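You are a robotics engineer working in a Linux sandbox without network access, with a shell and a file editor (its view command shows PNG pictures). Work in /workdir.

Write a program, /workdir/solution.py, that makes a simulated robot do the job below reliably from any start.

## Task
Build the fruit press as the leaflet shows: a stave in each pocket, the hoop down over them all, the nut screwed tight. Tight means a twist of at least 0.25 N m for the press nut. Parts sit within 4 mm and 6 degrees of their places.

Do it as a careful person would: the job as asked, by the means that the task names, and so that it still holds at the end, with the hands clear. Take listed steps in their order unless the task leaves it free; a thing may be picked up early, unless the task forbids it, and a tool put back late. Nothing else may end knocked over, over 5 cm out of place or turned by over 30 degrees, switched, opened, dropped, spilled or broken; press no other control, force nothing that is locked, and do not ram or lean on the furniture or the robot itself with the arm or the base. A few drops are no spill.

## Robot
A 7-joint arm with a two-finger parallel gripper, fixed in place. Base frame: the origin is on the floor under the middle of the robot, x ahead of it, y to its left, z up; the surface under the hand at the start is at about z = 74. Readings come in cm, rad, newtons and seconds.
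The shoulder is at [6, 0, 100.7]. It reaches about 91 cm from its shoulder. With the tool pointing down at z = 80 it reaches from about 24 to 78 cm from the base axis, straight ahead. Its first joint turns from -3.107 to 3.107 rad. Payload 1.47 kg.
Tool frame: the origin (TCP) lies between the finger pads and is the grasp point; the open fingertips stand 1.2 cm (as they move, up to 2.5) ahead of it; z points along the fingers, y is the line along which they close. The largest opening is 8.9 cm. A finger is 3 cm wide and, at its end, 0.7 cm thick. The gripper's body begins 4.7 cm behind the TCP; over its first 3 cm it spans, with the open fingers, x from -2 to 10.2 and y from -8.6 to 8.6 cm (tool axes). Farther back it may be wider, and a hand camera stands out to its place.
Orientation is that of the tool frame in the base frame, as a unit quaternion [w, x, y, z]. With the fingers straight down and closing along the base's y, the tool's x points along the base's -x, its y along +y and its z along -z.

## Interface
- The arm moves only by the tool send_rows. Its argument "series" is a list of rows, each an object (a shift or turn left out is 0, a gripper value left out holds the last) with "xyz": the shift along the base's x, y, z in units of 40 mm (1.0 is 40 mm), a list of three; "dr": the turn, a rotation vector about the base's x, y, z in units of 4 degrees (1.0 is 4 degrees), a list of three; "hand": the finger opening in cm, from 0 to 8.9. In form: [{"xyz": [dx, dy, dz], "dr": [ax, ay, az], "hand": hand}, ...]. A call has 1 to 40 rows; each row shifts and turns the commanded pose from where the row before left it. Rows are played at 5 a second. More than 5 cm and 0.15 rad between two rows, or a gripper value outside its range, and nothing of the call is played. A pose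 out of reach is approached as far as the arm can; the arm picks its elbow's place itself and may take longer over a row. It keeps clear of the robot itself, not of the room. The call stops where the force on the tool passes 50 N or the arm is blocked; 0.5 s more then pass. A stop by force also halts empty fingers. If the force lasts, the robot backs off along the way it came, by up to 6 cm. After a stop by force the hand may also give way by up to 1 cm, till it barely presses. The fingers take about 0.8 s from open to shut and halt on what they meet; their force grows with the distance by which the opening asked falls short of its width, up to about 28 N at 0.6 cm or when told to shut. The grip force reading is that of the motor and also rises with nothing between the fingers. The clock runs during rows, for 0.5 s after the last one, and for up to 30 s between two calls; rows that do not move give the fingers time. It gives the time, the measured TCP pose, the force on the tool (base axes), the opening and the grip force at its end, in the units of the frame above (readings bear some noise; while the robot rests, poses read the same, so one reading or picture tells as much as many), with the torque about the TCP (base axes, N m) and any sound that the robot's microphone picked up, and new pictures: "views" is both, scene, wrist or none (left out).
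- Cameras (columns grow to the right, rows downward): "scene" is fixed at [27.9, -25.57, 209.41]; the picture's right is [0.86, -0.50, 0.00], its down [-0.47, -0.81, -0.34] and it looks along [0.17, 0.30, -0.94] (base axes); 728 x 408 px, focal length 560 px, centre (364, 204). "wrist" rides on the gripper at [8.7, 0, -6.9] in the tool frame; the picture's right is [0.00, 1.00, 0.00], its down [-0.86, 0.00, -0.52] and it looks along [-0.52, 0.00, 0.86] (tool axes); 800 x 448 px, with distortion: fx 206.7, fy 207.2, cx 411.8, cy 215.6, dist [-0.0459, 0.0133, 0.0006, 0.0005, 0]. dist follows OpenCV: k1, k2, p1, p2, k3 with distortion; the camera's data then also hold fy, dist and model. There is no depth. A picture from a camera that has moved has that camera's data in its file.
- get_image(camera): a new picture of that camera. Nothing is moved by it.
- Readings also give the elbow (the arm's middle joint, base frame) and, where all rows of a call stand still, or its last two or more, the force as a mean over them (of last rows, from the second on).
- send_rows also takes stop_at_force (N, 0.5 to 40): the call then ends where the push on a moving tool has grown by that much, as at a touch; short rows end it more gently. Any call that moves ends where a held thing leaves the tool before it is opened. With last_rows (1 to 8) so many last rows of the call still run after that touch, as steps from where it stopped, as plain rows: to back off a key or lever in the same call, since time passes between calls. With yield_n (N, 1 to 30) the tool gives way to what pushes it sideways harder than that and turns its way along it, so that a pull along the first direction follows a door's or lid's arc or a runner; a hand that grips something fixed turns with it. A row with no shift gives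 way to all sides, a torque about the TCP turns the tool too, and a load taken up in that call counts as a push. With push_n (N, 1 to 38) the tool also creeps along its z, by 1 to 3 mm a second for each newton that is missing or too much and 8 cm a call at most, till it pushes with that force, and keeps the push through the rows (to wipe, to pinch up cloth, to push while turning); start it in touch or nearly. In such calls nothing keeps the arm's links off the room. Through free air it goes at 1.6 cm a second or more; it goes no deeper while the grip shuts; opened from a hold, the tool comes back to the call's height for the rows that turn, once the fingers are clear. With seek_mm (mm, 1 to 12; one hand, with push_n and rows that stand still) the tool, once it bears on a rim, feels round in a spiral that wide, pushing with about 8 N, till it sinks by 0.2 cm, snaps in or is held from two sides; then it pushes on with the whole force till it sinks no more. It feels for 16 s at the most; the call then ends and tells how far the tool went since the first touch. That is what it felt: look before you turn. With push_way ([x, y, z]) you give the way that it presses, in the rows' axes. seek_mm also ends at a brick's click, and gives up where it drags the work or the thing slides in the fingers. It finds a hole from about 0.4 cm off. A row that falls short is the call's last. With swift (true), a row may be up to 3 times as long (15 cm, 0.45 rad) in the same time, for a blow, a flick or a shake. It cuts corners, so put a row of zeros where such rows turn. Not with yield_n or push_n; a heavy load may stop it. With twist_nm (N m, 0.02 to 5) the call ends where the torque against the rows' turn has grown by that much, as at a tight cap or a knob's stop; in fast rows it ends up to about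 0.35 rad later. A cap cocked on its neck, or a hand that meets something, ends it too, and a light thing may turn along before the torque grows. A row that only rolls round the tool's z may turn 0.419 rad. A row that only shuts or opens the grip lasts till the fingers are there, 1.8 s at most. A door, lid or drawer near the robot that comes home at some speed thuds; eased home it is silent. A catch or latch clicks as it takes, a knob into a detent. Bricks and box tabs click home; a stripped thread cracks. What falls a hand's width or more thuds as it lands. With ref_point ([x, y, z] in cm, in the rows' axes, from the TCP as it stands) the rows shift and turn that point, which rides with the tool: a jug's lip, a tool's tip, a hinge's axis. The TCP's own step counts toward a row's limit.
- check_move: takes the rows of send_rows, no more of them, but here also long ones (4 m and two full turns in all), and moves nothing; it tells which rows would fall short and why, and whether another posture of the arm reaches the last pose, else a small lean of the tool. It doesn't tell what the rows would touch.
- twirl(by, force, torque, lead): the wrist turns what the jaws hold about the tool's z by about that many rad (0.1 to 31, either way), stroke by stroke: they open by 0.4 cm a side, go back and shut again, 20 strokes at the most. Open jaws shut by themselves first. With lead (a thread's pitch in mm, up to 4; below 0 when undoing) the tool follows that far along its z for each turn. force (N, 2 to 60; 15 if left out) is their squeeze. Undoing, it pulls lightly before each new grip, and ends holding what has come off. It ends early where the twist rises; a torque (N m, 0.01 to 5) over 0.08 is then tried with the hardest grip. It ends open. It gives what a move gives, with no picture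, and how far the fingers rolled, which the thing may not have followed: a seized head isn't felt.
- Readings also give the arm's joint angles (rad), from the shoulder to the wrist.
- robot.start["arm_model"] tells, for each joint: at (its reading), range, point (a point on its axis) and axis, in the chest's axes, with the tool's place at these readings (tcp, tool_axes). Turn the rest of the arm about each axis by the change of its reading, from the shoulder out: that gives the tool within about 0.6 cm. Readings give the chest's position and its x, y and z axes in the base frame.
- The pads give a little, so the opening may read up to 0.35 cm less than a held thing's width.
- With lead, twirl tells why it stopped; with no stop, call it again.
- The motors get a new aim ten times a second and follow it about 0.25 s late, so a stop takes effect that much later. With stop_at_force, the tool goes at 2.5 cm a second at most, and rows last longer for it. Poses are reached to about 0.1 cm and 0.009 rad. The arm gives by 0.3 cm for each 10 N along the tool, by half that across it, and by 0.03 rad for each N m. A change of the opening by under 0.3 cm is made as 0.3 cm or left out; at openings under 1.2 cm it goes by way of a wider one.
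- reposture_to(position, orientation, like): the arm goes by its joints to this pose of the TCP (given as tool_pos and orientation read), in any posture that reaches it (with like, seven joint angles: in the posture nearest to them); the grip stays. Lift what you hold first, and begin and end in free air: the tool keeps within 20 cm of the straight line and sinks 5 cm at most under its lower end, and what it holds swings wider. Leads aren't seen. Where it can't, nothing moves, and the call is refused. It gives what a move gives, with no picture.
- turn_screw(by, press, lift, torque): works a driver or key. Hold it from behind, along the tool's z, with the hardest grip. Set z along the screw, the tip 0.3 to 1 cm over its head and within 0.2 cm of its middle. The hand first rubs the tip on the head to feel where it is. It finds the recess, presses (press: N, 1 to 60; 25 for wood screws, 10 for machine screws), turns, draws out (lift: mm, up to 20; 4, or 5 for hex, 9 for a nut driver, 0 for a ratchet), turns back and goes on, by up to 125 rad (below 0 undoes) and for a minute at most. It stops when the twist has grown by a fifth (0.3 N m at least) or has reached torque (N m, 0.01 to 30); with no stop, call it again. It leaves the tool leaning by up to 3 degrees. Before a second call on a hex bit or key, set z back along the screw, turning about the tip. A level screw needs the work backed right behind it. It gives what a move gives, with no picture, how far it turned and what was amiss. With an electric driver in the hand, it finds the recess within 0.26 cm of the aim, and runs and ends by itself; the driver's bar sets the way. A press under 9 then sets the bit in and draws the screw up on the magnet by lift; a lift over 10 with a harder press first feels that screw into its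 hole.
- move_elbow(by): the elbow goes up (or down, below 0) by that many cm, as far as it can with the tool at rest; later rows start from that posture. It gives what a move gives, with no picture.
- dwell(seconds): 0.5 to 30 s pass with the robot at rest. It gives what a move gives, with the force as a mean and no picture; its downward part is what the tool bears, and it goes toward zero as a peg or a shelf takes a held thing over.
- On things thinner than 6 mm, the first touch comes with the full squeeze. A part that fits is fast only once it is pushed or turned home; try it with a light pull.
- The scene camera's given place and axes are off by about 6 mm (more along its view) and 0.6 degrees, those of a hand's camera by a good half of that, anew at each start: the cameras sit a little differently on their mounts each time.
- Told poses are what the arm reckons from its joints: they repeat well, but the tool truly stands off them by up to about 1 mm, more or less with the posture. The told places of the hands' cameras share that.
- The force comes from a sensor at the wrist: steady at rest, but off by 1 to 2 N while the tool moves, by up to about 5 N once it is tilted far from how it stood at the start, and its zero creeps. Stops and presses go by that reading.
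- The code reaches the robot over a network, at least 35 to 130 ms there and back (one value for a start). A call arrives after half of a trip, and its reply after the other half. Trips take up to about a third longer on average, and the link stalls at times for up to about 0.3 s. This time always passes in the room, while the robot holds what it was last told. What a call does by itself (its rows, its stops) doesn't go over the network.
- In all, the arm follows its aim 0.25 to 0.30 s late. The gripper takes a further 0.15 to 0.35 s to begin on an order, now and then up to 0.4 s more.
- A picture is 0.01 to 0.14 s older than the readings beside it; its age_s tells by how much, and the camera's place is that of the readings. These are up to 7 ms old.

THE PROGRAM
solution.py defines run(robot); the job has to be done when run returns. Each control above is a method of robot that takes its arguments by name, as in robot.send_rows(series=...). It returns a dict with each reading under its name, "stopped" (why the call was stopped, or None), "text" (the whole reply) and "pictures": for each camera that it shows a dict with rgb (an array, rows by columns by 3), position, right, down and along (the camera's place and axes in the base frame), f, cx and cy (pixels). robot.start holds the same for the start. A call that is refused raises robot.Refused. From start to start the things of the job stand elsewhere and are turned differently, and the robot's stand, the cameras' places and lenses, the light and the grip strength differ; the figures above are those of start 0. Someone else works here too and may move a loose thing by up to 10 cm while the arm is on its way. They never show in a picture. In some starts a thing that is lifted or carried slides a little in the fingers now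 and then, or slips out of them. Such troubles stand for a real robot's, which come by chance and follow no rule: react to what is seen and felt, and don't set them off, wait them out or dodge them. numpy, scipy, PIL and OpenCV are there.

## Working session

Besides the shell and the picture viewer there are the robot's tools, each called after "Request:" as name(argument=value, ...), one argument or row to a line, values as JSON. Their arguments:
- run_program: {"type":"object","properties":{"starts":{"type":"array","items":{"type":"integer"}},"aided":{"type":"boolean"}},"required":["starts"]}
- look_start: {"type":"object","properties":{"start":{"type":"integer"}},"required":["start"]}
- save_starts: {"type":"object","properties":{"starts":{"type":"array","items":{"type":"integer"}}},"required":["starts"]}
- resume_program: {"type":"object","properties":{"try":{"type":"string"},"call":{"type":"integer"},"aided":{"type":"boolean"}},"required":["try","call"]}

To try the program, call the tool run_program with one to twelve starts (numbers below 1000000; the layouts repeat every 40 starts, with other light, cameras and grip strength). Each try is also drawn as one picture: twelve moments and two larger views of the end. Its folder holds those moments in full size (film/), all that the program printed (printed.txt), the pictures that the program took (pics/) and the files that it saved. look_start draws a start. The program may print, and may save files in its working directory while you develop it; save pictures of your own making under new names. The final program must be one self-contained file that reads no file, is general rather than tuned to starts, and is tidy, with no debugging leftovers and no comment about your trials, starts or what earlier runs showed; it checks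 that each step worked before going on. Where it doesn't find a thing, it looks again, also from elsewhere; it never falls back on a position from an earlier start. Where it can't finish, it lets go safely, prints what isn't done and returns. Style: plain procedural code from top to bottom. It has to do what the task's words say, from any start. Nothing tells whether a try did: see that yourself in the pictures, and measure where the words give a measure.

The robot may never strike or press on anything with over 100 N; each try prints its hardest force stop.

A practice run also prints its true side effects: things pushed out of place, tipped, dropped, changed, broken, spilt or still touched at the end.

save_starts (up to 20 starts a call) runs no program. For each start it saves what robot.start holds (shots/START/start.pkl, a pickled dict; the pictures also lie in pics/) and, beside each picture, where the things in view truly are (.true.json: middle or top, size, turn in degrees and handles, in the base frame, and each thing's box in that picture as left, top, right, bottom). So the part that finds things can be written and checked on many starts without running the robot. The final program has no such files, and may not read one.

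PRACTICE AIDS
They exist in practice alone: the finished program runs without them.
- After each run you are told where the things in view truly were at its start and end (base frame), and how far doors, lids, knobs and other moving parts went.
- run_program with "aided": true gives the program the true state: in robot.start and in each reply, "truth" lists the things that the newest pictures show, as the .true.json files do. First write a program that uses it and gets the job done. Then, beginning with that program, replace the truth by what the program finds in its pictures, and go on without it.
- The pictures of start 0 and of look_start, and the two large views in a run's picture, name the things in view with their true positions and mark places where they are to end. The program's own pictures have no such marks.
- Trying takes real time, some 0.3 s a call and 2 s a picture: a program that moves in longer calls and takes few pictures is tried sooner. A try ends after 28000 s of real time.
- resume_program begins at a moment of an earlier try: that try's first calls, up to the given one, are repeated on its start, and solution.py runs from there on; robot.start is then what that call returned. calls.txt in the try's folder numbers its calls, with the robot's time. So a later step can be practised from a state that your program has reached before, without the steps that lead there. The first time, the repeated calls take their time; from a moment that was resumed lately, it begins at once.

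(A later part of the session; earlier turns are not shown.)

View /workdir/dev/v.png

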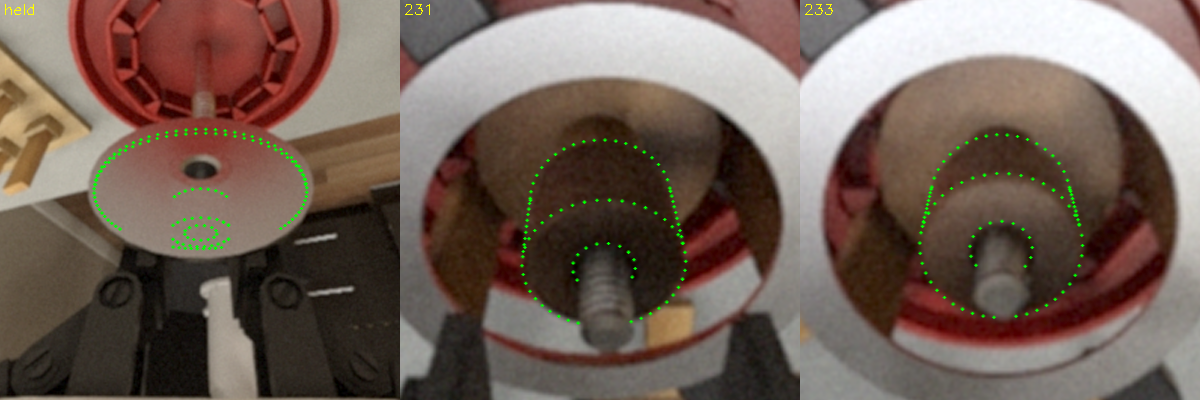

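```bash
cd /workdir; ls; wc -l src/*.py dev/*.py; cat src/a_base.py src/b_parts.py
```

```text
dev
pics
runs
shots
solution.py
src
start0
   165 src/a_base.py
   142 src/b_parts.py
   161 src/c_vision.py
   205 src/d_arm.py
   194 src/e_find.py
   465 src/f_handle.py
    95 src/z_run.py
     2 dev/_state.py
    49 dev/ba.py
    37 dev/base.py
    14 dev/calib.py
    48 dev/cam.py
    18 dev/cases.py
    12 dev/cmp.py
    64 dev/hook.py
    35 dev/kin.py
   116 dev/lib.py
    44 dev/mot.py
    24 dev/rep.py
    13 dev/resume.py
    16 dev/run_drag.py
    29 dev/run_drop.py
    22 dev/run_elbow.py
    16 dev/run_nut.py
     8 dev/run_survey.py
     5 dev/state.py
    60 dev/t.py
    17 dev/tab.py
  2076 total
"""Build the fruit press: strainer, plate, ten staves, hoop, spacer, washer, wing nut.

Lengths are in cm. A pose is a 4 x 4 matrix in the base frame. Every part is described
by a few rings and boxes, which serve to find its edges in the wrist camera's pictures
and to keep the hand clear of it.
"""
from contextlib import suppress
from functools import lru_cache
from itertools import islice
from types import SimpleNamespace as Bag

import cv2
import numpy as np
from scipy.spatial.transform import Rotation

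TABLE = 74.0
BOARD = 75.0
UP = np.array([0.0, 0.0, 1.0])

arm = Bag()        # the robot, its last reading, its commanded pose and what it holds
eye = Bag()        # the wrist camera's lens and its place on the hand
things = {}        # name -> Bag(kind, pose, fitted) of all that has been found and is not in the hand


class Trouble(Exception):
    """A step did not work."""


# ---------------------------------------------------------------- geometry

def rot(vector):
    return cv2.Rodrigues(np.array(vector, float))[0]


def turn_of(matrix):
    return Rotation.from_matrix(matrix[:3, :3]).as_rotvec()


def pose(place=(0, 0, 0), axes=np.eye(3)):
    result = np.eye(4)
    result[:3, :3], result[:3, 3] = axes, place
    return result


def spin(angle):
    return pose(axes=rot(UP * angle))


def inverse(frame):
    return pose(-frame[:3, 3] @ frame[:3, :3], frame[:3, :3].T)


def apply(frame, points):
    return points @ frame[:3, :3].T + frame[:3, 3]


def shifted(frame, shift):
    return pose(frame[:3, 3] + shift, frame[:3, :3])


def heading(angle):
    return np.array([np.cos(angle), np.sin(angle), 0.0])


def azimuth(vector):
    return np.arctan2(vector[1], vector[0])


def wrap(angle):
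    return (angle + np.pi) % (2 * np.pi) - np.pi


def apart(one, other):
    return np.linalg.norm(one[:3, 3] - other[:3, 3])


def tilt_of(frame):
    return np.arccos(np.clip(frame[2, 2], -1, 1))


def levelled(frame, height):
    """The pose stood upright at a height."""
    return pose((*frame[:2, 3], height), rot(UP * azimuth(frame[:3, 0])))


def cells(points):
    """Where points fall on a map of heights."""
    index = np.clip(points[..., :2] * 4 + 440, 0, 879).astype(int)
    return index[..., 0], index[..., 1]


def ring(inner, outer, low, high):
    return Bag(round=True, inner=inner, outer=outer, low=low, high=high)


def box(x, y, z):
    return Bag(round=False, low=np.array([x[0], y[0], z[0]], float), high=np.array([x[1], y[1], z[1]], float))


def line(start, end, step=0.3):
    """Points along a straight edge, each followed by the edge's direction."""
    start, end = np.array(start, float), np.array(end, float)
    length = np.linalg.norm(end - start)
    count = max(5, round(length / step))
    share = (np.arange(count)[:, None] + 1) / (count + 1)
    return np.c_[start + share * (end - start), np.tile((end - start) / length, (count, 1))]


def circle(radius, z, step=0.3):
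    angle = np.linspace(0, 2 * np.pi, max(12, round(2 * np.pi * radius / step)), endpoint=False)
    cos, sin, zero = np.cos(angle), np.sin(angle), 0 * angle
    return np.c_[radius * cos, radius * sin, zero + z, -sin, cos, zero]


def carried(frame, edges):
    return np.c_[apply(frame, edges[:, :3]), edges[:, 3:] @ frame[:3, :3].T]


def edges_of(solids):
    edges = []
    for solid in solids:
        if solid.round:
            edges += [circle(r, z) for r in (solid.inner, solid.outer) if r for z in (solid.low, solid.high)]
            continue
        for corner in np.ndindex(2, 2, 2):
            start = np.where(corner, solid.high, solid.low)
            edges += [line(start, np.where(np.arange(3) == axis, solid.high, start))
                      for axis in range(3) if not corner[axis]]
    return np.vstack(edges)


def skin_of(solids, step):
    """Points all over the solids' surfaces."""
    clouds = []
    for solid in solids:
        low, high = solid.low, solid.high
        if solid.round:
            low, high = (solid.inner, 0, low), (solid.outer, 2 * np.pi * solid.outer, high)
        scales = [np.linspace(a, b, int((b - a) / step) + 2) for a, b in zip(low, high)]
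        grid = np.stack(np.meshgrid(*scales), -1).reshape(-1, 3)
        u, v, w = grid[((grid == low) | (grid == high)).any(1)].T
        clouds.append(np.c_[u * np.cos(v / solid.outer), u * np.sin(v / solid.outer), w] if solid.round else np.c_[u, v, w])
    return np.vstack(clouds)


def blocked(solids, points, viewer):
    """Which of the points the solids hide from the viewer (all in the solids' frame)."""
    way = viewer - points
    way[np.abs(way) < 1e-9] = 1e-9
    hit = np.zeros(len(points), bool)
    for solid in solids:
        axes = slice(2, 3) if solid.round else slice(0, 3)
        one = (solid.low + 0.02 - points[:, axes]) / way[:, axes]
        other = (solid.high - 0.02 - points[:, axes]) / way[:, axes]
        first = np.maximum(np.minimum(one, other).max(1), 0)
        last = np.minimum(np.maximum(one, other).min(1), 1)
        crosses = first < last
        if solid.round:
            flat, flat_way = points[:, :2], way[:, :2]
            nearest = np.clip(-(flat * flat_way).sum(1) / (flat_way ** 2).sum(1), first, last)
            radius = [np.hypot(*(flat + t[:, None] * flat_way).T) for t in (nearest, first, last)]
            crosses &= (radius[0] < solid.outer - 0.02) & (np.maximum(radius[1], radius[2]) > solid.inner + 0.02)
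        hit |= crosses
    return hit

# ---------------------------------------------------------------- the parts and the hand
# A part's frame stands in the middle of its underside.

def shape(solids, edges=None, **more):
    skin = skin_of(solids, 0.2)
    middle = (skin.min(0) + skin.max(0)) / 2
    return Bag(solids=solids, skin=skin, middle=middle, edges=edges_of(solids) if edges is None else edges, **more)


def rectangle(x, y, z, step):
    corners = [(x[0], y[0], z), (x[1], y[0], z), (x[1], y[1], z), (x[0], y[1], z)]
    return np.vstack([line(corners[k - 1], corners[k], step) for k in range(4)])


def pan_edges():
    """The rim, the spindle's tip, and each pocket's outer wall and dividing wedges."""
    pocket = np.vstack([line((5.87, -1.3, 5.18), (5.87, 1.3, 5.18))]
                       + [line((4.8, side, 5.0), (5.7, side, 5.0))[::2] for side in (1.335, -1.335)])
    return np.vstack([circle(8.71, 4.56), circle(8.28, 4.62), circle(0.4, 14.58)]
                     + [carried(spin(k * np.pi / 5), pocket) for k in range(10)])


def fingertip(opening):
    """How far the fingertips stand ahead of the TCP."""
    return np.sqrt(5.5 ** 2 - (opening / 2 - 0.894) ** 2) - 3.0


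def hand_solids(opening):
    """Fingers, knuckles and palm in the tool frame."""
    tip, half = fingertip(opening), opening / 2
    solids = []
    for side in (1, -1):
        for inner, outer, back, front in ((0, 0.7, 1.7, 0), (0, 1.3, 4, 1.7), (0, 2.1, 6.5, 4), (-0.3, 4.2, 9, 5.8)):
            solids.append(box((-1.5, 1.5), sorted((side * (half + inner), side * (half + outer))), (tip - back, tip - front)))
    return solids + [box((-2, 2), (-5, 5), (-9, -4.7))]


def pinch(site, width, patch, depth, turns, seating=(), least=0.4, centring=0.4):
    """The ways to pinch a part at one site, each with the tool's pose in the part's frame.

    site: a point at the top of the gripped faces, which lie across the part's y; patch: their
    half width and height; depth: how far below the site the fingertips may go; turns: the turns
    of the part that bring like faces there. The tool may be pitched about the closing line;
    seating is the range of pitches, in degrees, with which the part can be put in its place;
    least is the shortest stretch of the faces that the pads must cover.
    """
    spots = np.stack(np.meshgrid(np.linspace(-patch[0], patch[0], 7), 0, np.linspace(0, patch[1], 25)), -1).reshape(-1, 3)
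    brim = np.linspace((-4, 0, 0.1), (4, 0, 0.1), 81)
    tip, grips = fingertip(width), []
    for degrees in np.arange(-90, 91, 7.5):
        pitch = np.radians(degrees)
        for across in np.arange(-2, 2.1, 0.25):
            for spare in (0, 0.35) if seating else (0, 0.35, 0.7, 1.05):
                tool = pose((across, 0, depth - spare - 1.5 * abs(np.sin(pitch))), rot((0, pitch, 0))) @ pose((0, 0, -tip))
                x, _, z = apply(inverse(tool), spots).T
                on_pad = (abs(x) < 1.35) & (z < tip - 0.08) & (z > tip - 2.8)
                contact = np.ptp(z[on_pad]) + (patch[0] == 0) * np.ptp(x[on_pad]) if on_pad.any() else 0
                if contact < least or z.min() < -3:
                    continue
                x, _, z = apply(inverse(tool), brim).T
                beside = brim[(abs(x) < 1.5) & (z < tip), 0]
                lopsided = abs(beside.mean()) if len(beside) and abs(degrees) < 65 else 0.5
                cost = 0.5 / contact + centring * lopsided + 0.4 * spare + pitch ** 2
                seats = bool(seating) and seating[0] <= degrees <= seating[1]
                grips += [Bag(tool=turn @ pose(site, rot((0, np.pi, 0))) @ tool, width=width, cost=cost, pitch=pitch, seats=seats)
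                          for turn in turns]
    return grips


def spins(count):
    return [spin(2 * np.pi * k / count) for k in range(count)]


def upside_down(height):
    return pose((0, 0, height), rot((np.pi, 0, 0)))


def tipped(degrees, directions):
    return [pose(axes=rot(heading(2 * np.pi * k / directions) * np.radians(degrees))) for k in range(directions)]


def tumbled(most, step, turns):
    """Attitudes tipped by up to `most` degrees, `step` degrees apart, each with a number of turns within a half turn."""
    return [spin(angle) @ pose(axes=rot((0, tip, 0))) @ turn
            for tip in np.radians(np.arange(0, most + 1, step))
            for angle in np.linspace(0, 2 * np.pi, max(1, round(360 * np.sin(tip) / step)), endpoint=False)
            for turn in spins(2 * turns)[:turns]]


SOCKETS = [(x, y) for y in (-6.4, 0, 6.4) for x in (-4.5, 0, 4.5)] + [(9, 0)]
SPINDLE_TOP = 14.55
QUARTER = np.pi / 2
ON_SIDE = pose(axes=rot((QUARTER, 0, 0)))
ON_FACE = pose(axes=rot((0, QUARTER, 0)))
BODY = [box((-2, 10.4), (-4.5, 4.5), (-12, -4.7)), box((-4.5, 4.5), (-5, 5), (-28, -7.7))]

# rests: the attitudes in which a thing is first looked for; falls: those that it may have after a fall;
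# clear: how well its edges usually show;
# alike: the turns that leave a part's seat the same; twins: further frames in which it may be gripped.
PAN = shape([ring(0, 8.2, 2.8, 3.4), ring(8.3, 8.6, 3.9, 4.55), ring(4.35, 4.55, 4.4, 5.05), ring(5.95, 6.15, 4.4, 5.05),
             ring(0, 0.57, 3.4, 14.4)], pan_edges(), rests=spins(40)[:4], clear=0.8,
            twins=[], grips=pinch((0, 0, 14.4), 1.1, (0, 4), 3.5, spins(24), least=1.0))
TRAY = shape([box((-15.68, 15.68), (-11.93, 11.93), (0.9, 1))], rectangle((-15.68, 15.68), (-11.93, 11.93), 1, 1.0),
             rests=spins(120)[:60], clear=0.6)
RACK = shape([box((-7.45, 19.4), (-9.45, 9.45), (0.9, 1))] + [box((x - 1.05, x + 1.05), (y - 1.6, y + 1.6), (1, 2.5)) for x, y in SOCKETS],
             np.vstack([rectangle((-7.45, 19.4), (-9.45, 9.45), 1, 1.0)]
                       + [line((x + side, y - 1.3, 8.53), (x + side, y + 1.3, 8.53)) for x, y in SOCKETS for side in (-0.45, 0.45)]),
             rests=spins(120), clear=0.6)
STRAINER = shape([ring(0.6, 4.1, 0.05, 0.22), ring(0.6, 1.17, 0.22, 1.4)], rests=spins(1) + tipped(12, 6), falls=tumbled(180, 12, 1),
                 clear=0.7, alike=spins(24), twins=[], grips=pinch((0, 0, 1.4), 2.35, (0, 1.15), 1.0, spins(24), (-15, 60)))
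PLATE = shape([ring(0.6, 4.18, 0.1, 1.37), ring(0.6, 1.48, 1.37, 4.18)], rests=spins(1) + tipped(12, 6), falls=tumbled(180, 12, 1),
              clear=0.8, alike=spins(24), twins=[], grips=pinch((0, 0, 4.18), 3.0, (0, 2.8), 2.2, spins(24), (-15, 60)))
SPACER = shape([ring(0.8, 2.09, 0.1, 3.1)], rests=spins(1) + tipped(25, 8) + tipped(90, 24)[:12], falls=tumbled(90, 15, 1),
               clear=0.8, alike=spins(24), twins=[upside_down(3.2)],
               grips=pinch((0, 0, 3.2), 4.2, (0, 3.2), 2.3, spins(24), (-23, 60)))
WASHER = shape([ring(0.75, 1.69, 0.04, 0.78)], rests=spins(1) + tipped(20, 8) + tipped(38, 12), falls=tumbled(90, 15, 1),
               clear=0.8, alike=spins(24), twins=[upside_down(0.8)],
               grips=pinch((0, 0, 0.8), 3.35, (0, 0.8), 0.68, spins(24), (-23, 60)))
NUT = shape([ring(0.6, 1.48, 0.05, 2.36), box((1.4, 4.15), (-0.52, 0.52), (0.92, 2.3)), box((-4.15, -1.4), (-0.52, 0.52), (0.92, 2.3))],
            rests=[tip @ turn for tip in spins(1) + tipped(25, 6) for turn in spins(24)[:12]]
            + [turn @ pose(axes=rot((0, roll, 0))) @ ON_SIDE for roll in (-0.23, 0.23) for turn in spins(24)],
            falls=tumbled(180, 18, 10), clear=0.7, alike=spins(2), twins=[],
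            grips=pinch((0, 0, 2.4), 3.0, (0, 2.4), 1.8, spins(2), (0, 0))
            + pinch((0, 0, 2.3), 8.3, (0.4, 1.4), 2.0, spins(4)[1::2], least=0.7)
            + pinch((0, 0, 2.3), 8.3, (1.2, 1.4), 2.3, [spin(a) for a in (1.35, 1.79, -1.35, -1.79)], least=2.2)
            + pinch((0, 0, 1.5), 2.4, (0.9, 2.4), 2.4, [turn @ pose((0, 0, 1.2)) @ ON_SIDE @ swap for turn in spins(2) for swap in spins(2)]))
HOOP = shape([ring(6.13, 6.37, 0, 1.76), ring(4.75, 6.37, 1.6, 1.82),
              box((6.3, 8.4), (-1.1, 1.1), (0.4, 1.6)), box((-8.4, -6.3), (-1.1, 1.1), (0.4, 1.6))],
             rests=spins(24)[:12], falls=tumbled(60, 10, 6), clear=0.7, alike=spins(2), twins=[],
             grips=pinch((0, 5.45, 1.8), 1.75, (0, 1.8), 1.4,
                         [spin(np.radians(a + b)) for a in (-54, -18, 18, 54) for b in (0, 180)], (-23, 60), centring=2.5))
STAVE = shape([box((-0.45, 0.45), (-1.25, 1.25), (0.06, 7.54))],
              rests=spins(24)[:12] + [turn @ side for side in (ON_SIDE, ON_FACE) for turn in spins(36)[:18]],
              falls=tumbled(90, 11.25, 6), clear=0.65, alike=spins(2), twins=[spin(np.pi), upside_down(7.6), spin(np.pi) @ upside_down(7.6)],
              grips=pinch((0, 0, 7.6), 1.0, (1.3, 3), 1.9, [spin(-QUARTER)], (0, 0)) + pinch((0, 0, 7.6), 2.6, (0.5, 3), 2.6, spins(1)))
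# Other things stand on the table beyond the rack; the hand keeps above them.
CLUTTER = shape([box((-12, 24), (11, 30), (11.9, 12))])
# Of a stave in the hand, the camera sees only one narrow side, with rounded corners.
HELD_STAVE = shape(STAVE.solids, np.vstack([line((-0.35, 1.3, z), (0.35, 1.3, z), 0.1) for z in (0.2, 7.6)]
                                           + [line((x, 1.3, 0.3), (x, 1.3, 5), 0.5) for x in (-0.465, 0.465)]), clear=0.7)
PARTS = {"hoop": HOOP, "plate": PLATE, "strainer": STRAINER, "nut": NUT, "spacer": SPACER, "washer": WASHER}
```

```bash
cd /workdir; cat src/c_vision.py src/d_arm.py
```

```text
# ---------------------------------------------------------------- seeing

def project(camera, points):
    """Pixels (columns, rows) of points; what is behind the camera lands outside the picture."""
    local = apply(inverse(camera).astype(points.dtype), points)
    depth = np.maximum(local[..., 2], 0.01)
    x, y = np.clip(local[..., 0] / depth, -3, 3), np.clip(local[..., 1] / depth, -3, 3)
    k1, k2, p1, p2 = eye.dist[:4]
    r2 = x * x + y * y
    scale = 1 + r2 * (k1 + k2 * r2) + 2 * p1 * y + 2 * p2 * x
    return np.stack([eye.f * (x * scale + p2 * r2) + eye.cx, eye.fy * (y * scale + p1 * r2) + eye.cy], -1)


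def sample(image, pixels):
    pixels = pixels.astype(np.float32, copy=False)
    return cv2.remap(image, pixels, None, cv2.INTER_LINEAR)


def edge_field(image, blur):
    """Direction of the edge at each pixel as a doubled angle, of length near 1 on a clear edge."""
    gx, gy = cv2.Scharr(image, -1, 1, 0) / 32, cv2.Scharr(image, -1, 0, 1) / 32
    tensor = np.dstack([(gx * gx - gy * gy).sum(2), 2 * (gx * gy).sum(2), (gx * gx + gy * gy).sum(2)])
    tensor = cv2.GaussianBlur(tensor, (0, 0), blur)
    return tensor[..., :2] / (tensor[..., 2:] + 4 * np.percentile(tensor[..., 2], 30) + 6)


def make_view(rgb, tool, opening):
    image = cv2.GaussianBlur(rgb.astype(np.float32), (0, 0), 0.7)
    return Bag(image=image, tool=tool, hand=hand_solids(opening), held=None,
               fine=edge_field(image, 0.7), coarse=edge_field(image, 1.6))


def facing(kind, viewer):
    """The edges and outlines that a part turns toward a viewer (all in the part's frame)."""
    edges = [kind.edges]
    for solid in kind.solids:
        if solid.round and np.hypot(*viewer[:2]) > solid.outer + 1 and solid.high - solid.low > 0.7:
            for side in (1, -1):
                angle = azimuth(viewer) + side * np.arccos(solid.outer / np.hypot(*viewer[:2]))
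                foot = solid.outer * heading(angle)
                edges.append(line(foot + UP * solid.low, foot + UP * solid.high))
    edges = np.vstack(edges)
    return edges[~blocked(kind.solids, edges[:, :3], viewer)]


def outline(kind, frame, view, others=()):
    """Those of a part's edges that neither the hand nor other things hide in a view."""
    camera = view.tool @ eye.mount
    edges = facing(kind, apply(inverse(frame), camera[:3, 3]))
    points = apply(frame, edges[:, :3])
    pixels = project(camera, points)
    rows, columns = view.image.shape[:2]
    seen = (pixels > 6).all(1) & (pixels[:, 0] < columns - 6) & (pixels[:, 1] < rows - 65)
    screens = [(view.hand, view.tool)] + [(other.kind.solids, other.pose) for other in others]
    if view.held and view.held.kind.solids is not kind.solids:
        screens.append((view.held.kind.solids, view.tool @ view.held.pose))
    for solids, place in screens:
        back = inverse(place)
        seen &= ~blocked(solids, apply(back, points), apply(back, camera[:3, 3]))
    return edges[seen]


def traced(camera, edges):
    """Pixels of the edge points and the edges' normals in the picture."""
    pixels = project(camera, edges[:, :3])
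    along = project(camera, edges[:, :3] + 0.02 * edges[:, 3:]) - pixels
    along /= np.linalg.norm(along, axis=1, keepdims=True) + 1e-9
    return pixels, np.c_[-along[:, 1], along[:, 0]]


def doubled(normals):
    return np.c_[normals[:, 0] ** 2 - normals[:, 1] ** 2, 2 * normals[:, 0] * normals[:, 1]].astype(np.float32)


def edge_offsets(image, pixels, normals, reach):
    """How far along its normal the nearest clear edge lies from each pixel, and how clear it is."""
    steps = np.arange(-2 * round(reach) - 3, 2 * round(reach) + 4) / 2
    spots = pixels[:, None] + steps[:, None] * normals[:, None]
    along = np.c_[normals[:, 1], -normals[:, 0]][:, None]
    profile = sum(sample(image, spots + k * along) for k in (-1.2, 0, 1.2)) / 3
    slope = np.linalg.norm(profile[:, 2:] - profile[:, :-2], axis=2)
    before, at, after = slope[:, :-2], slope[:, 1:-1], slope[:, 2:]
    steps = steps[2:-2]
    merit = ((at >= before) & (at > after)) * at / (at + 15) * np.exp(-(steps / reach) ** 2)
    best = np.arange(len(pixels)), merit.argmax(1)
    before, at, after = before[best], at[best], after[best]
    fraction = np.clip(0.5 * (after - before) / (2 * at - before - after + 1e-6), -0.5, 0.5)
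    return steps[best[1]] + fraction / 2, (merit[best] > 0) * at ** 2 / (at ** 2 + 36)


def agreement(kind, frame, views, others=()):
    """From 0 to 1: how well the pictures show the part's edges at this pose."""
    marks = []
    for view in views:
        edges = outline(kind, frame, view, others)
        if len(edges):
            pixels, normals = traced(view.tool @ eye.mount, carried(frame, edges))
            marks.append((sample(view.fine, pixels[None])[0] * doubled(normals)).sum(1))
    return sum(m.sum() for m in marks) / (sum(len(m) for m in marks) + 5)


def fit(kind, start, views, doubt, others=(), reaches=(4, 3, 2, 2, 1.5, 1.5), about=None, mount_doubt=None):
    """Move a pose until the part's edges lie on those in the pictures.

    doubt: how far off the start may be (three cm, three rad) in the frame `about`, by default the
    base's axes at the part's middle. With mount_doubt the camera's place on the hand is fitted too.
    """
    about = pose(apply(start, kind.middle)) if about is None else about
    pivot, axes = about[:3, 3], about[:3, :3]
    frame, total = start, np.zeros(12)
    prior = np.diag(1 / np.r_[doubt, np.full(6, 1e-6) if mount_doubt is None else mount_doubt] ** 2)
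    for reach in reaches:
        normal, pull = prior.copy(), -prior @ total
        for view in views:
            camera = view.tool @ eye.mount
            edges = carried(frame, outline(kind, frame, view, others))
            if len(edges) < 4:
                continue
            points = edges[:, :3]
            pixels, normals = traced(camera, edges)
            offset, clear = edge_offsets(view.image, pixels, normals, reach)
            gain = ((project(camera, points + 0.01 * np.eye(3)[:, None]) - pixels) * normals).sum(2).T / 0.01
            rows = np.c_[gain @ axes, np.cross(points - pivot, gain) @ axes,
                         -gain @ camera[:3, :3], -np.cross(points - camera[:3, 3], gain) @ camera[:3, :3]]
            weight = clear / (1 + (offset / (0.45 * reach)) ** 2)
            normal += rows.T @ (weight[:, None] * rows)
            pull += rows.T @ (weight * offset)
        step = np.linalg.solve(normal, pull)
        total += step
        frame = pose(pivot + axes @ step[:3], rot(axes @ step[3:6])) @ pose(-pivot) @ frame
        pivot = pivot + axes @ step[:3]
        if mount_doubt is not None:
            eye.mount = eye.mount @ pose(step[6:9], rot(step[9:]))
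    return frame, agreement(kind, frame, views, others)


def scan(kind, rests, views, centre, radius, heights=None):
    """Poses of a part near a place, the likeliest first. The rests are its poses over the origin; given heights, it is laid on them."""
    steps, size = (np.arange(28) - 13.5) * 0.35, 28 * 0.35
    square = np.stack(np.meshgrid(steps, steps, 0), -1).reshape(-1, 3).astype(np.float32)
    count = int(np.ceil(2 * radius / size))
    tiles = [np.array([i - (count - 1) / 2, j - (count - 1) / 2, 0]) * size for i, j in np.ndindex(count, count)]
    feet = kind.skin[np.random.default_rng(0).permutation(len(kind.skin))[:200]]
    found = []
    for tile in [tile for tile in tiles if np.linalg.norm(tile) < radius + size / 4]:
        for rest in rests:
            frame, grid = shifted(rest, tile + centre * (1, 1, 0)), square.copy()
            if heights is not None:
                points = apply(frame, feet).astype(np.float32)[:, None]
                grid[:, 2] = (heights[cells(points + square)] - points[..., 2]).max(0)
            total, weight = np.zeros(len(grid)), 5
            for view in views:
                camera = view.tool @ eye.mount
                edges = facing(kind, apply(inverse(frame), camera[:3, 3]))
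                edges = carried(frame, edges[np.linspace(0, len(edges) - 1, min(48, len(edges))).astype(int)])
                field = sample(view.coarse, project(camera, edges[:, None, :3].astype(np.float32) + grid))
                total += np.einsum("pgk,pk->g", field, doubled(traced(camera, edges)[1]))
                weight += len(edges)
            found.append((total.max() / weight, shifted(frame, grid[total.argmax()])))
    return [frame for _, frame in sorted(found, key=lambda entry: -entry[0])]

# ---------------------------------------------------------------- moving

def note(reply):
    w, x, y, z = reply["orientation"]
    arm.tool = pose(reply["tool_pos"], Rotation.from_quat([x, y, z, w]).as_matrix())
    arm.opening = reply["gripper_width"]
    arm.force = np.array(reply["force"])
    arm.torque = np.array(reply["wrist_torque"])
    arm.joints = reply["joint angles"]
    arm.stopped = reply["stopped"]


def call(control, **arguments):
    try:
        note(getattr(arm.robot, control)(**arguments))
    except arm.robot.Refused as refusal:
        raise Trouble(str(refusal)) from None


def reach_of(point):
    return np.hypot(*(point - arm.shoulder)[:2])


def bearing(point):
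    return azimuth(point - arm.shoulder)


def attitude(angle, pitch=0.0):
    """Fingers down with the camera's side toward the angle, then swung toward that side by the pitch."""
    side = heading(angle)
    return np.c_[side, np.cross(-UP, side), -UP] @ rot((0, pitch, 0))


def lean_and_roll(tool):
    """The turn that tips the tool out of the vertical, and the camera's side measured from the arm's bearing."""
    axis = np.cross(-UP, tool[:3, 2])
    sine = np.linalg.norm(axis) + 1e-9
    lean = axis / sine * np.arctan2(sine, -tool[2, 2])
    return lean, wrap(azimuth(rot(-lean) @ tool[:3, 0]) - bearing(tool[:3, 3]))


def strain(tools):
    """How awkward each of these tool poses is for the arm; infinite where it cannot take it."""
    side, fingers, out = tools[:, :3, 0], tools[:, :3, 2], tools[:, :3, 3] - arm.shoulder
    along = (out * fingers).sum(1)
    stretch = np.hypot(np.sqrt(np.maximum((out ** 2).sum(1) - along ** 2, 0)) - 7.6, along - 24.7)
    lean = np.arccos(np.clip(-fingers[:, 2], -1, 1))
    level_side = side + fingers * (side[:, 2] / (1.001 - fingers[:, 2]))[:, None]
    roll = abs(wrap(azimuth(level_side.T) - azimuth(out.T)))
    overhang = np.maximum(np.hypot(*(out - 24.7 * fingers).T[:2]) - np.maximum(np.hypot(*out.T[:2]), 48), 0)
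    cost = lean ** 2 + 0.1 * roll ** 2 + 0.12 * overhang + 2 * np.maximum(-side[:, 2], 0) + 0.3 * np.maximum(stretch - 61.5, 0)
    return np.where((stretch > 21) & (stretch < 63.9) & (roll + 0.5 * lean < 2.6) & (lean < 1.25) & (overhang < 12), cost, np.inf)


def between(start, goal, step):
    """Poses along the straight way to a goal; the wrist never rolls through its stop."""
    (lean, roll), (last_lean, last_roll) = lean_and_roll(start), lean_and_roll(goal)
    place, shift = start[:3, 3], goal[:3, 3] - start[:3, 3]
    swing = last_roll - roll + wrap(bearing(goal[:3, 3]) - bearing(place))
    count = int(max(np.linalg.norm(shift) / step, np.hypot(swing, np.linalg.norm(last_lean - lean)) / 0.1)) + 1
    return [pose(place + share * shift, rot(lean + share * (last_lean - lean)) @ attitude(bearing(place) + roll + share * swing))
            for share in np.arange(1, count + 1) / count]


def play(poses, hand=None, **options):
    """Send the tool through the poses. True where a stop that was asked for ended the move."""
    rows = [{"xyz": ((other[:3, 3] - one[:3, 3]) / 4).tolist(), "dr": (np.degrees(turn_of(other @ inverse(one))) / 4).tolist()}
            for one, other in zip([arm.aim] + poses, poses)]
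    if hand is not None:
        rows[0]["hand"] = float(hand)
    for first in range(0, len(rows), 40):
        call("send_rows", series=rows[first:first + 40], **options)
        astray = apart(arm.tool, poses[first:first + 40][-1]) > 1.0
        if arm.stopped or astray:
            break
    if arm.stopped or astray or "push_n" in options:
        arm.aim, arm.readings = arm.tool, 0
    elif np.linalg.norm(arm.force) < 6:
        # The commanded pose is not told, so it is estimated as a running mean of the readings.
        arm.readings = min(arm.readings + 1, 4)
        arm.aim = pose(poses[-1][:3, 3] + (arm.tool - poses[-1])[:3, 3] / arm.readings,
                       rot(turn_of(arm.tool @ inverse(poses[-1])) / arm.readings) @ poses[-1][:3, :3])
    else:
        arm.aim = poses[-1]
    if arm.held and (arm.opening < arm.held.width - 0.6 or "left the tool" in (arm.stopped or "")):
        arm.held = None
        raise Trouble("it slipped out of the fingers")
    if not options and (arm.stopped or astray):
        raise Trouble(arm.stopped or "the arm fell short")
    return bool(arm.stopped)


def go(*goals, step=2.5, hand=None):
    poses = [arm.aim]
    for goal in goals:
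        poses += between(poses[-1], goal, step) + [goal]
    play(poses[1:] + poses[-1:], hand)


def feel(goal, force=5, step=0.25):
    """Go slowly toward a goal. True where something is touched on the way."""
    return play(between(arm.aim, goal, step) + [goal], stop_at_force=force)


def settle(goal, point=np.zeros(3), within=0.07):
    """Correct the pose until a point of the tool frame is where the goal wants it."""
    for _ in range(3):
        if np.linalg.norm(apply(arm.tool, point) - apply(goal, point)) < within:
            return
        go(goal)


def set_hand(opening):
    play([arm.aim], opening)


def terrain(margin=0.0, without=()):
    """A map of the heights of all known things, in quarter centimetres, widened by a margin."""
    heights = np.full((880, 880), TABLE, np.float32)
    for name, thing in things.items():
        if name not in without:
            points = apply(thing.pose, thing.kind.skin)
            np.maximum.at(heights, cells(points), points[:, 2].astype(np.float32))
    size = 2 * round(4 * margin) + 1
    return cv2.dilate(heights, cv2.getStructuringElement(cv2.MORPH_ELLIPSE, (size, size)))


def dip(heights, frame, points):
    """How far the points of a frame dip below the heights."""
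    points = apply(frame, points)
    return (heights[cells(points)] - points[:, 2]).max()


@lru_cache(maxsize=20)
def hand_skin(*openings):
    """Points all over the hand at these openings."""
    return np.vstack([skin_of(hand_solids(opening), 0.5) for opening in openings] + [skin_of(BODY, 1.0)])


def laden_skin(*openings):
    """Points all over the hand and over what it holds."""
    return np.vstack([hand_skin(*openings)] + ([apply(arm.held.pose, arm.held.kind.skin[::3])] if arm.held else []))


def reposture(tool):
    """Go by the joints to a pose, with the elbow up and the arm in one plane."""
    x, y, z, w = Rotation.from_matrix(tool[:3, :3]).as_quat().tolist()
    like = [float(bearing(tool[:3, 3])), 0, 0, 2, 0, 1.2, -float(lean_and_roll(tool)[1])]
    call("reposture_to", position=tool[:3, 3].tolist(), orientation=[w, x, y, z], like=like)
    arm.aim, arm.readings = arm.tool, 1


def untwist():
    """Take out the twist that the upper arm gathers on its way, before a joint runs into its stop."""
    if abs(arm.joints[2]) > 0.5:
        call("move_elbow", by=10)
        arm.aim, arm.readings = arm.tool, 1
    if abs(arm.joints[2]) > (1.2 if arm.held else 0.7):
        feel(shifted(arm.aim, UP * max(0, dip(terrain(5), arm.aim, laden_skin(arm.opening)) + 5.5)), 10, 0.5)
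        reposture(arm.aim)


def travel(*goals, hand=None):
    """Go by way of the goals, rising over what is known to be in the way. A part is carried low."""
    untwist()
    poses = [arm.aim]
    for goal in goals:
        poses += between(poses[-1], goal, 2.0 if arm.held else 3.0)
    points = laden_skin(arm.opening, hand or arm.opening)
    heights = terrain(1.5)
    heights = heights + 0.9 if arm.held else np.maximum(heights + 2.5, TABLE + 9)
    given = np.array([each[2, 3] for each in poses])
    levels = given + [dip(heights, each, points) for each in poses]
    levels = np.maximum(levels, np.maximum(np.r_[levels[1:], 0], np.r_[0, levels[:-1]]))
    kept = [0, -1] if arm.held else slice(None)
    levels[kept] = np.maximum(levels, given)[kept]
    index = np.arange(len(poses))
    levels = (levels - 2.5 * abs(index[:, None] - index)).max(1)
    raised = [shifted(each, UP * lift) for each, lift in zip(poses, levels - given)]
    rise = between(arm.aim, raised[0], 2.0) + raised[:1]
    if hand is not None:
        play(rise)
        rise = raised[:1]
    play(rise + raised + between(raised[-1], poses[-1], 2.0) + poses[-1:] * 2, hand)


def snap():
    view = make_view(arm.robot.get_image(camera="wrist")["pictures"]["wrist"]["rgb"], arm.tool, arm.opening)
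    view.held = arm.held
    return view


def look(target, distance, turn=0.0, pitch=0.0):
    """Take a picture of a place. The camera's side is turned from the arm's bearing; the tool leans as far as it must."""
    outward, heights, points = heading(bearing(target)), terrain(1.5), laden_skin(8.9)
    for lean in sorted(np.arange(-0.9, 1.2, 0.06), key=abs):
        axes = rot(np.cross(outward, UP) * lean) @ attitude(azimuth(outward) + turn, pitch)
        tool = pose(target - axes @ apply(eye.mount, UP * distance), axes)
        tool = shifted(tool, UP * max(0, dip(heights, tool, points) + 2.5))
        if strain(tool[None])[0] < np.inf:
            travel(tool, hand=8.9 if arm.opening < 8 and not arm.held else None)
            return snap()
    raise Trouble("a place is out of sight")
```

```bash
cd /workdir; cat src/e_find.py src/z_run.py
```

```text
# ---------------------------------------------------------------- finding things

LEVEL = (0.5, 0.5, 0.01, 0.001, 0.001, 0.1)      # doubt about a thing that stands flat
LOOSE = (0.5, 0.5, 0.5, 0.3, 0.3, 0.3)           # doubt about a thing that may lie any way


def middle_of(kind, frame):
    return apply(frame, kind.middle)


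def around(frame, without=None):
    """The known things that might hide something at this pose."""
    return [thing for name, thing in things.items()
            if name != without and thing.kind not in (TRAY, RACK, CLUTTER) and apart(thing.pose, frame) < 18]


def resting(kind, axes, level):
    """A part's pose in a given attitude with its middle over the origin and its lowest point on a level."""
    points = apply(axes, kind.skin)
    return shifted(axes, -middle_of(kind, axes) * (1, 1, 0) + UP * (level - points[:, 2].min()))


def refine(name, kind, guess, views):
    """Fit a pose to pictures. What very nearly stands on the table or a board is set exactly on it."""
    others = around(guess, name)
    if kind in (PAN, TRAY, RACK):
        return fit(kind, guess, views, LEVEL, others)
    frame, mark = fit(kind, guess, views, LOOSE, others)
    for level in (TABLE, BOARD):
        if tilt_of(frame) < 0.25 and abs(frame[2, 3] - level) < 0.5:
            flat, flat_mark = fit(kind, levelled(frame, level), views, LEVEL, others, reaches=(2, 1.5, 1.5))
            if flat_mark > 0.93 * mark and abs(dip(terrain(without=[name]), flat, kind.skin)) < 0.3:
                return flat, flat_mark
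    return frame, mark


def plausible(kind, frame, heights):
    """Whether a thing at this pose would neither lie mostly inside other things nor hang in the air."""
    points = apply(frame, kind.skin[::7])
    depths = heights[cells(points)] - points[:, 2]
    return kind in (PAN, TRAY, RACK) or (np.mean(depths > 0.3) < 0.6 and depths.max() > -0.9)


def locate(name, kind, views, place, radius, hints=(), fallen=False):
    """The pose near a place at which the pictures best show a thing, and its mark as a share of a clear one.

    The hints are poses to try first. With `fallen`, all attitudes are tried where the usual ones do not show it clearly.
    """
    heights = terrain(0.25, without=[name, "clutter"])
    fits = [(None, 0)] + [refine(name, kind, hint, views) for hint in hints]
    if kind in (PAN, TRAY, RACK):
        searches = [([shifted(rest, UP * TABLE) for rest in kind.rests], None, 12)]
    else:
        searches = [([resting(kind, rest, level) for rest in kind.rests for level in (TABLE, BOARD)], None, 12)]
        if fallen:
            searches.append(([resting(kind, fall, BOARD) for fall in kind.falls], terrain(without=[name, "clutter"]), 40))
    for rests, ground, most in searches:
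        if max(mark for _, mark in fits) > kind.clear:
            break
        tried = []
        for guess in scan(kind, rests, views, place, radius, ground):
            middle = middle_of(kind, guess)
            if len(tried) < most and sum(np.linalg.norm(middle - other) < 2.5 for other in tried) < most / 3 and plausible(kind, guess, heights):
                tried.append(middle)
                fits += [entry for entry in [refine(name, kind, guess, views)] if plausible(kind, entry[0], heights)]
    frame, mark = max(fits, key=lambda entry: entry[1])
    return frame, mark / kind.clear


def glance(place, distance):
    """Two pictures of a stretch of the table."""
    return [look(place - 12 * heading(bearing(place)), distance, pitch=0.55), look(place, distance, pitch=0.3)]


def inspect(name, kind, guess, least=0.7):
    """Look at a thing from close by and note its exact pose. False where it is not there."""
    things[name] = thing = Bag(kind=kind, pose=guess, fitted=False, views=[])
    middle = middle_of(kind, guess)
    if kind in (PAN, TRAY, RACK):
        thing.views = glance(middle, 31)
    else:
        pitch = np.clip((reach_of(middle) - 55) / 45, 0.1, 0.65)
        distance = 21 if kind is HOOP else 18
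        thing.views = [look(middle, distance, -0.4, pitch + 0.5), look(middle, distance, 0, pitch)]
    thing.pose, share = locate(name, kind, thing.views, middle, 4, [guess], fallen=True)
    if share < least:
        del things[name]
    return name in things


def find(name, kind, near, views=None, radius=14):
    """Look for a thing near a place, then all over the table; at first only a clear sight of it will do."""
    things.pop(name, None)
    near = np.array([*near[:2], BOARD])
    sweep = [arm.shoulder * (1, 1, 0) + UP * BOARD + reach * heading(angle)
             for reach in (45, 70) for angle in np.arange(-1.5, 1.6, 0.5)]
    sweep.sort(key=lambda place: np.linalg.norm(place - near))
    for least in (0.85, 0.6):
        for place in [near] + sweep:
            fallen = least < 0.7 or np.linalg.norm(place - near) < 20
            guess, share = locate(name, kind, views or glance(place, 27 if place is near else 42), place, radius, fallen=fallen)
            if share > 0.55 and inspect(name, kind, guess, least):
                return
            views, radius = None, 20
    raise Trouble(f"the {name} is nowhere to be seen")


def face_spout(frame, views):
    """Of the ten turns that fit the pan's pockets, the one that puts the red spout at its -y."""
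    spots = np.array([(x, y, 2.4) for x in (-0.3, 0, 0.3) for y in (-9.5, -9.8)])
    redness = []
    for turn in spins(10):
        colours = []
        for view in views:
            camera = view.tool @ eye.mount
            seen = ~blocked([ring(0, 8.9, 2.8, 4.7)], spots, apply(inverse(frame @ turn), camera[:3, 3]))
            colours.append(sample(view.image, project(camera, apply(frame @ turn, spots))[None])[0][seen])
        colours = np.vstack(colours + [np.ones(3)])
        redness.append(np.median(colours[:, 0] / (colours.sum(1) + 10)))
    return frame @ spins(10)[np.argmax(redness)]


def fit_mount(guess, views):
    """Fit the pan's pose and the camera's place on the hand together, starting from several places around the told one."""
    fits = []
    for x, y in np.ndindex(5, 5):
        eye.mount = shifted(eye.told_mount, (0.45 * (x - 2), 0.45 * (y - 2), 0))
        frame, _ = fit(PAN, guess, views[-1:], (1, 1, 0.3, 0.001, 0.001, 0.2), reaches=(10, 8, 6, 4, 3, 2))
        frame, mark = fit(PAN, levelled(frame, TABLE), views, (1, 1, 0.02, 0.001, 0.001, 0.1), reaches=(8, 6, 4, 3, 3, 2, 2, 2),
                          mount_doubt=(0.4, 0.4, 0.4, 0.006, 0.006, 0.006))
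        fits.append((mark, frame, eye.mount))
    _, frame, eye.mount = max(fits, key=lambda entry: entry[0])
    return fit(PAN, levelled(frame, TABLE), views, (1, 1, 0.02, 0.001, 0.001, 0.1), reaches=(3, 2, 2, 1.5, 1.5, 1.5),
               mount_doubt=(0.4, 0.4, 0.4, 0.006, 0.006, 0.006))[0]


def calibrate(guess):
    """Look at the pan from all sides to learn its pose and the camera's place. False where the pictures disagree."""
    things["pan"] = pan = Bag(kind=PAN, pose=guess, fitted=False)
    target = guess[:3, 3] + 4 * UP
    pan.views = [look(target, distance, turn, pitch) for distance, turn, pitch in
                 ((24, -2.2, 0), (24, -1.57, -0.4), (24, 0, 0.54), (24, 1.57, -0.4), (24, 2.0, 0), (30, 0, 0.54))]
    frame = levelled(fit_mount(guess, pan.views), TABLE)
    pan.pose = face_spout(frame, pan.views)
    marks = [agreement(PAN, frame, [view]) for view in pan.views]
    return min(marks) > 0.8 * max(*marks, PAN.clear)


def find_pan():
    for angle in (0, 0.7, -0.7, 1.4, -1.4) * 2:
        place = arm.shoulder * (1, 1, 0) + UP * TABLE + 52 * heading(angle)
        view = look(place, 42, pitch=0.75)
        guess, share = locate("pan", PAN, [view], place, 38)
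        if share > 0.55 and calibrate(guess):
            return view
        eye.mount = eye.told_mount
    raise Trouble("the pan is nowhere to be seen")


def survey():
    """Find the pan, the two boards and the parts on and beside them."""
    views = [find_pan(), things["pan"].views[-1]]
    centre = things["pan"].pose[:3, 3]
    find("rack", RACK, centre, views, 45)
    rack = things["rack"]
    for number, (x, y) in enumerate(SOCKETS):
        things[f"stave {number}"] = Bag(kind=STAVE, pose=rack.pose @ pose((x, y, BOARD - TABLE)), fitted=False, views=rack.views)
    things["clutter"] = Bag(kind=CLUTTER, pose=rack.pose, fitted=False)
    find("tray", TRAY, centre, views, 45)
    tray = things["tray"]
    for name, kind in PARTS.items():
        guess, share = locate(name, kind, tray.views, tray.pose[:3, 3], 24)
        if share < 0.55:
            find(name, kind, tray.pose[:3, 3])
        else:
            things[name] = Bag(kind=kind, pose=guess, fitted=False, views=[])


def wake(robot):
    """Take in the start's readings and bring the arm into a plain posture, high over the table."""
    start, camera = robot.start, robot.start["pictures"]["wrist"]
    arm.robot, arm.held, arm.readings, arm.failed_grips = robot, None, 1, []
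    arm.shoulder = np.add(start["chest position"], np.dot(start["arm_model"]["point"][0], start["chest axes"]))
    note(start)
    arm.aim = arm.tool
    eye.f, eye.fy, eye.cx, eye.cy = (float(camera[key]) for key in ("f", "fy", "cx", "cy"))
    eye.dist = [float(value) for value in camera["dist"]]
    axes = Rotation.from_matrix(np.c_[camera["right"], camera["down"], camera["along"]]).as_matrix()
    eye.mount = eye.told_mount = inverse(arm.tool) @ pose(camera["position"], axes)
    play([shifted(arm.aim, UP * lift) for lift in np.linspace(0, max(0, TABLE + 36 - arm.tool[2, 3]), 6)])
    angle = float(np.clip(bearing(arm.tool[:3, 3]), -0.6, 0.6))
    reposture(pose(arm.shoulder * (1, 1, 0) + 38 * heading(angle) + UP * (TABLE + 36), attitude(angle)))


# ---------------------------------------------------------------- the job

ATTEMPTS = 20       # for each part


def next_stave():
    """The loose stave nearest to the pan; where none is known, one that has still to be found."""
    loose = [name for name, thing in things.items() if thing.kind is STAVE and not thing.fitted]
    if loose:
        return min(loose, key=lambda name: apart(things[name].pose, things["pan"].pose))
    return next(name for name in (f"stave {number}" for number in range(10)) if name not in things)


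def withdraw():
    """After a mishap, open fingers that hold nothing a little, and rise."""
    with suppress(Trouble):
        if not arm.held:
            set_hand(min(arm.opening + 1.0, 8.9))
            go(shifted(arm.aim, 6 * UP), step=1.0)


def track(name, kind, goal, last_seen, sure):
    """Make sure where a part is. One that was lost may have dropped into its place by itself."""
    if name in things:
        found = (sure and things[name].views) or inspect(name, kind, things[name].pose)
    else:
        found = inspect(name, kind, goal, 0.9)
    if not found:
        find(name, kind, last_seen)
    offset = middle_of(kind, things[name].pose) - middle_of(kind, goal)
    if kind is not NUT and np.linalg.norm(offset) < 0.35 and abs(things[name].pose[2, 2]) > 0.995:
        things[name].fitted = True


def install(name, kind, seat, put):
    """Bring one part to its seat (a pose in the pan's frame), starting over after a mishap."""
    last_seen, sure, misses = things["pan"].pose[:3, 3], True, 0
    arm.failed_grips = []
    for _ in range(ATTEMPTS):
        try:
            if arm.held and (misses > 1 or not pan_is_handy()):
                put_aside()
            if not arm.held:
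                if not pan_is_handy():
                    fetch_pan()
                if name in things:
                    last_seen = middle_of(kind, things[name].pose)
                track(name, kind, things["pan"].pose @ seat, last_seen, sure)
                if things[name].fitted:
                    return
                frame, grip, goal, to_seat = plan(name, seat)
                place, misses = inverse(things["pan"].pose) @ goal, 0 if to_seat else 2
                take(name, frame, grip)
                if not to_seat:
                    set_down(goal)
                    continue
            put(place)
            return
        except Trouble as trouble:
            print(f"{name}: {trouble}")
            last_seen, sure, misses = arm.tool[:3, 3], False, misses + 1
            withdraw()
    raise Trouble(f"the {name} is not in its place")


def fit_nut():
    for _ in range(3):
        pan = things["pan"].pose
        install("nut", NUT, spin(bearing(pan[:3, 3]) + 1.5 - azimuth(pan[:3, 0])) @ pose((0, 0, NUT_SEAT - TABLE)), start_nut)
        if screw_down():
            return
        print("nut: it has come off the spindle")
    raise Trouble("the nut does not stay on the spindle")


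def run(robot):
    try:
        wake(robot)
        survey()
        install("strainer", STRAINER, pose((0, 0, 3.4)), put_on_spindle)
        install("plate", PLATE, pose((0, 0, 4.8)), put_on_spindle)
        for turn in spins(10):
            install(next_stave(), STAVE, turn @ pose((5.2, 0, 3.4)), put_stave)
        install("hoop", HOOP, pose((0, 0, 9.4)), put_hoop)
        install("spacer", SPACER, pose((0, 0, 9.0)), put_on_spindle)
        install("washer", WASHER, pose((0, 0, 12.2)), put_on_spindle)
        fit_nut()
        print("The press is built.")
    except Trouble as trouble:
        print(f"Not done: {trouble}")
        with suppress(Trouble):
            if arm.held:
                put_aside()
    withdraw()
```

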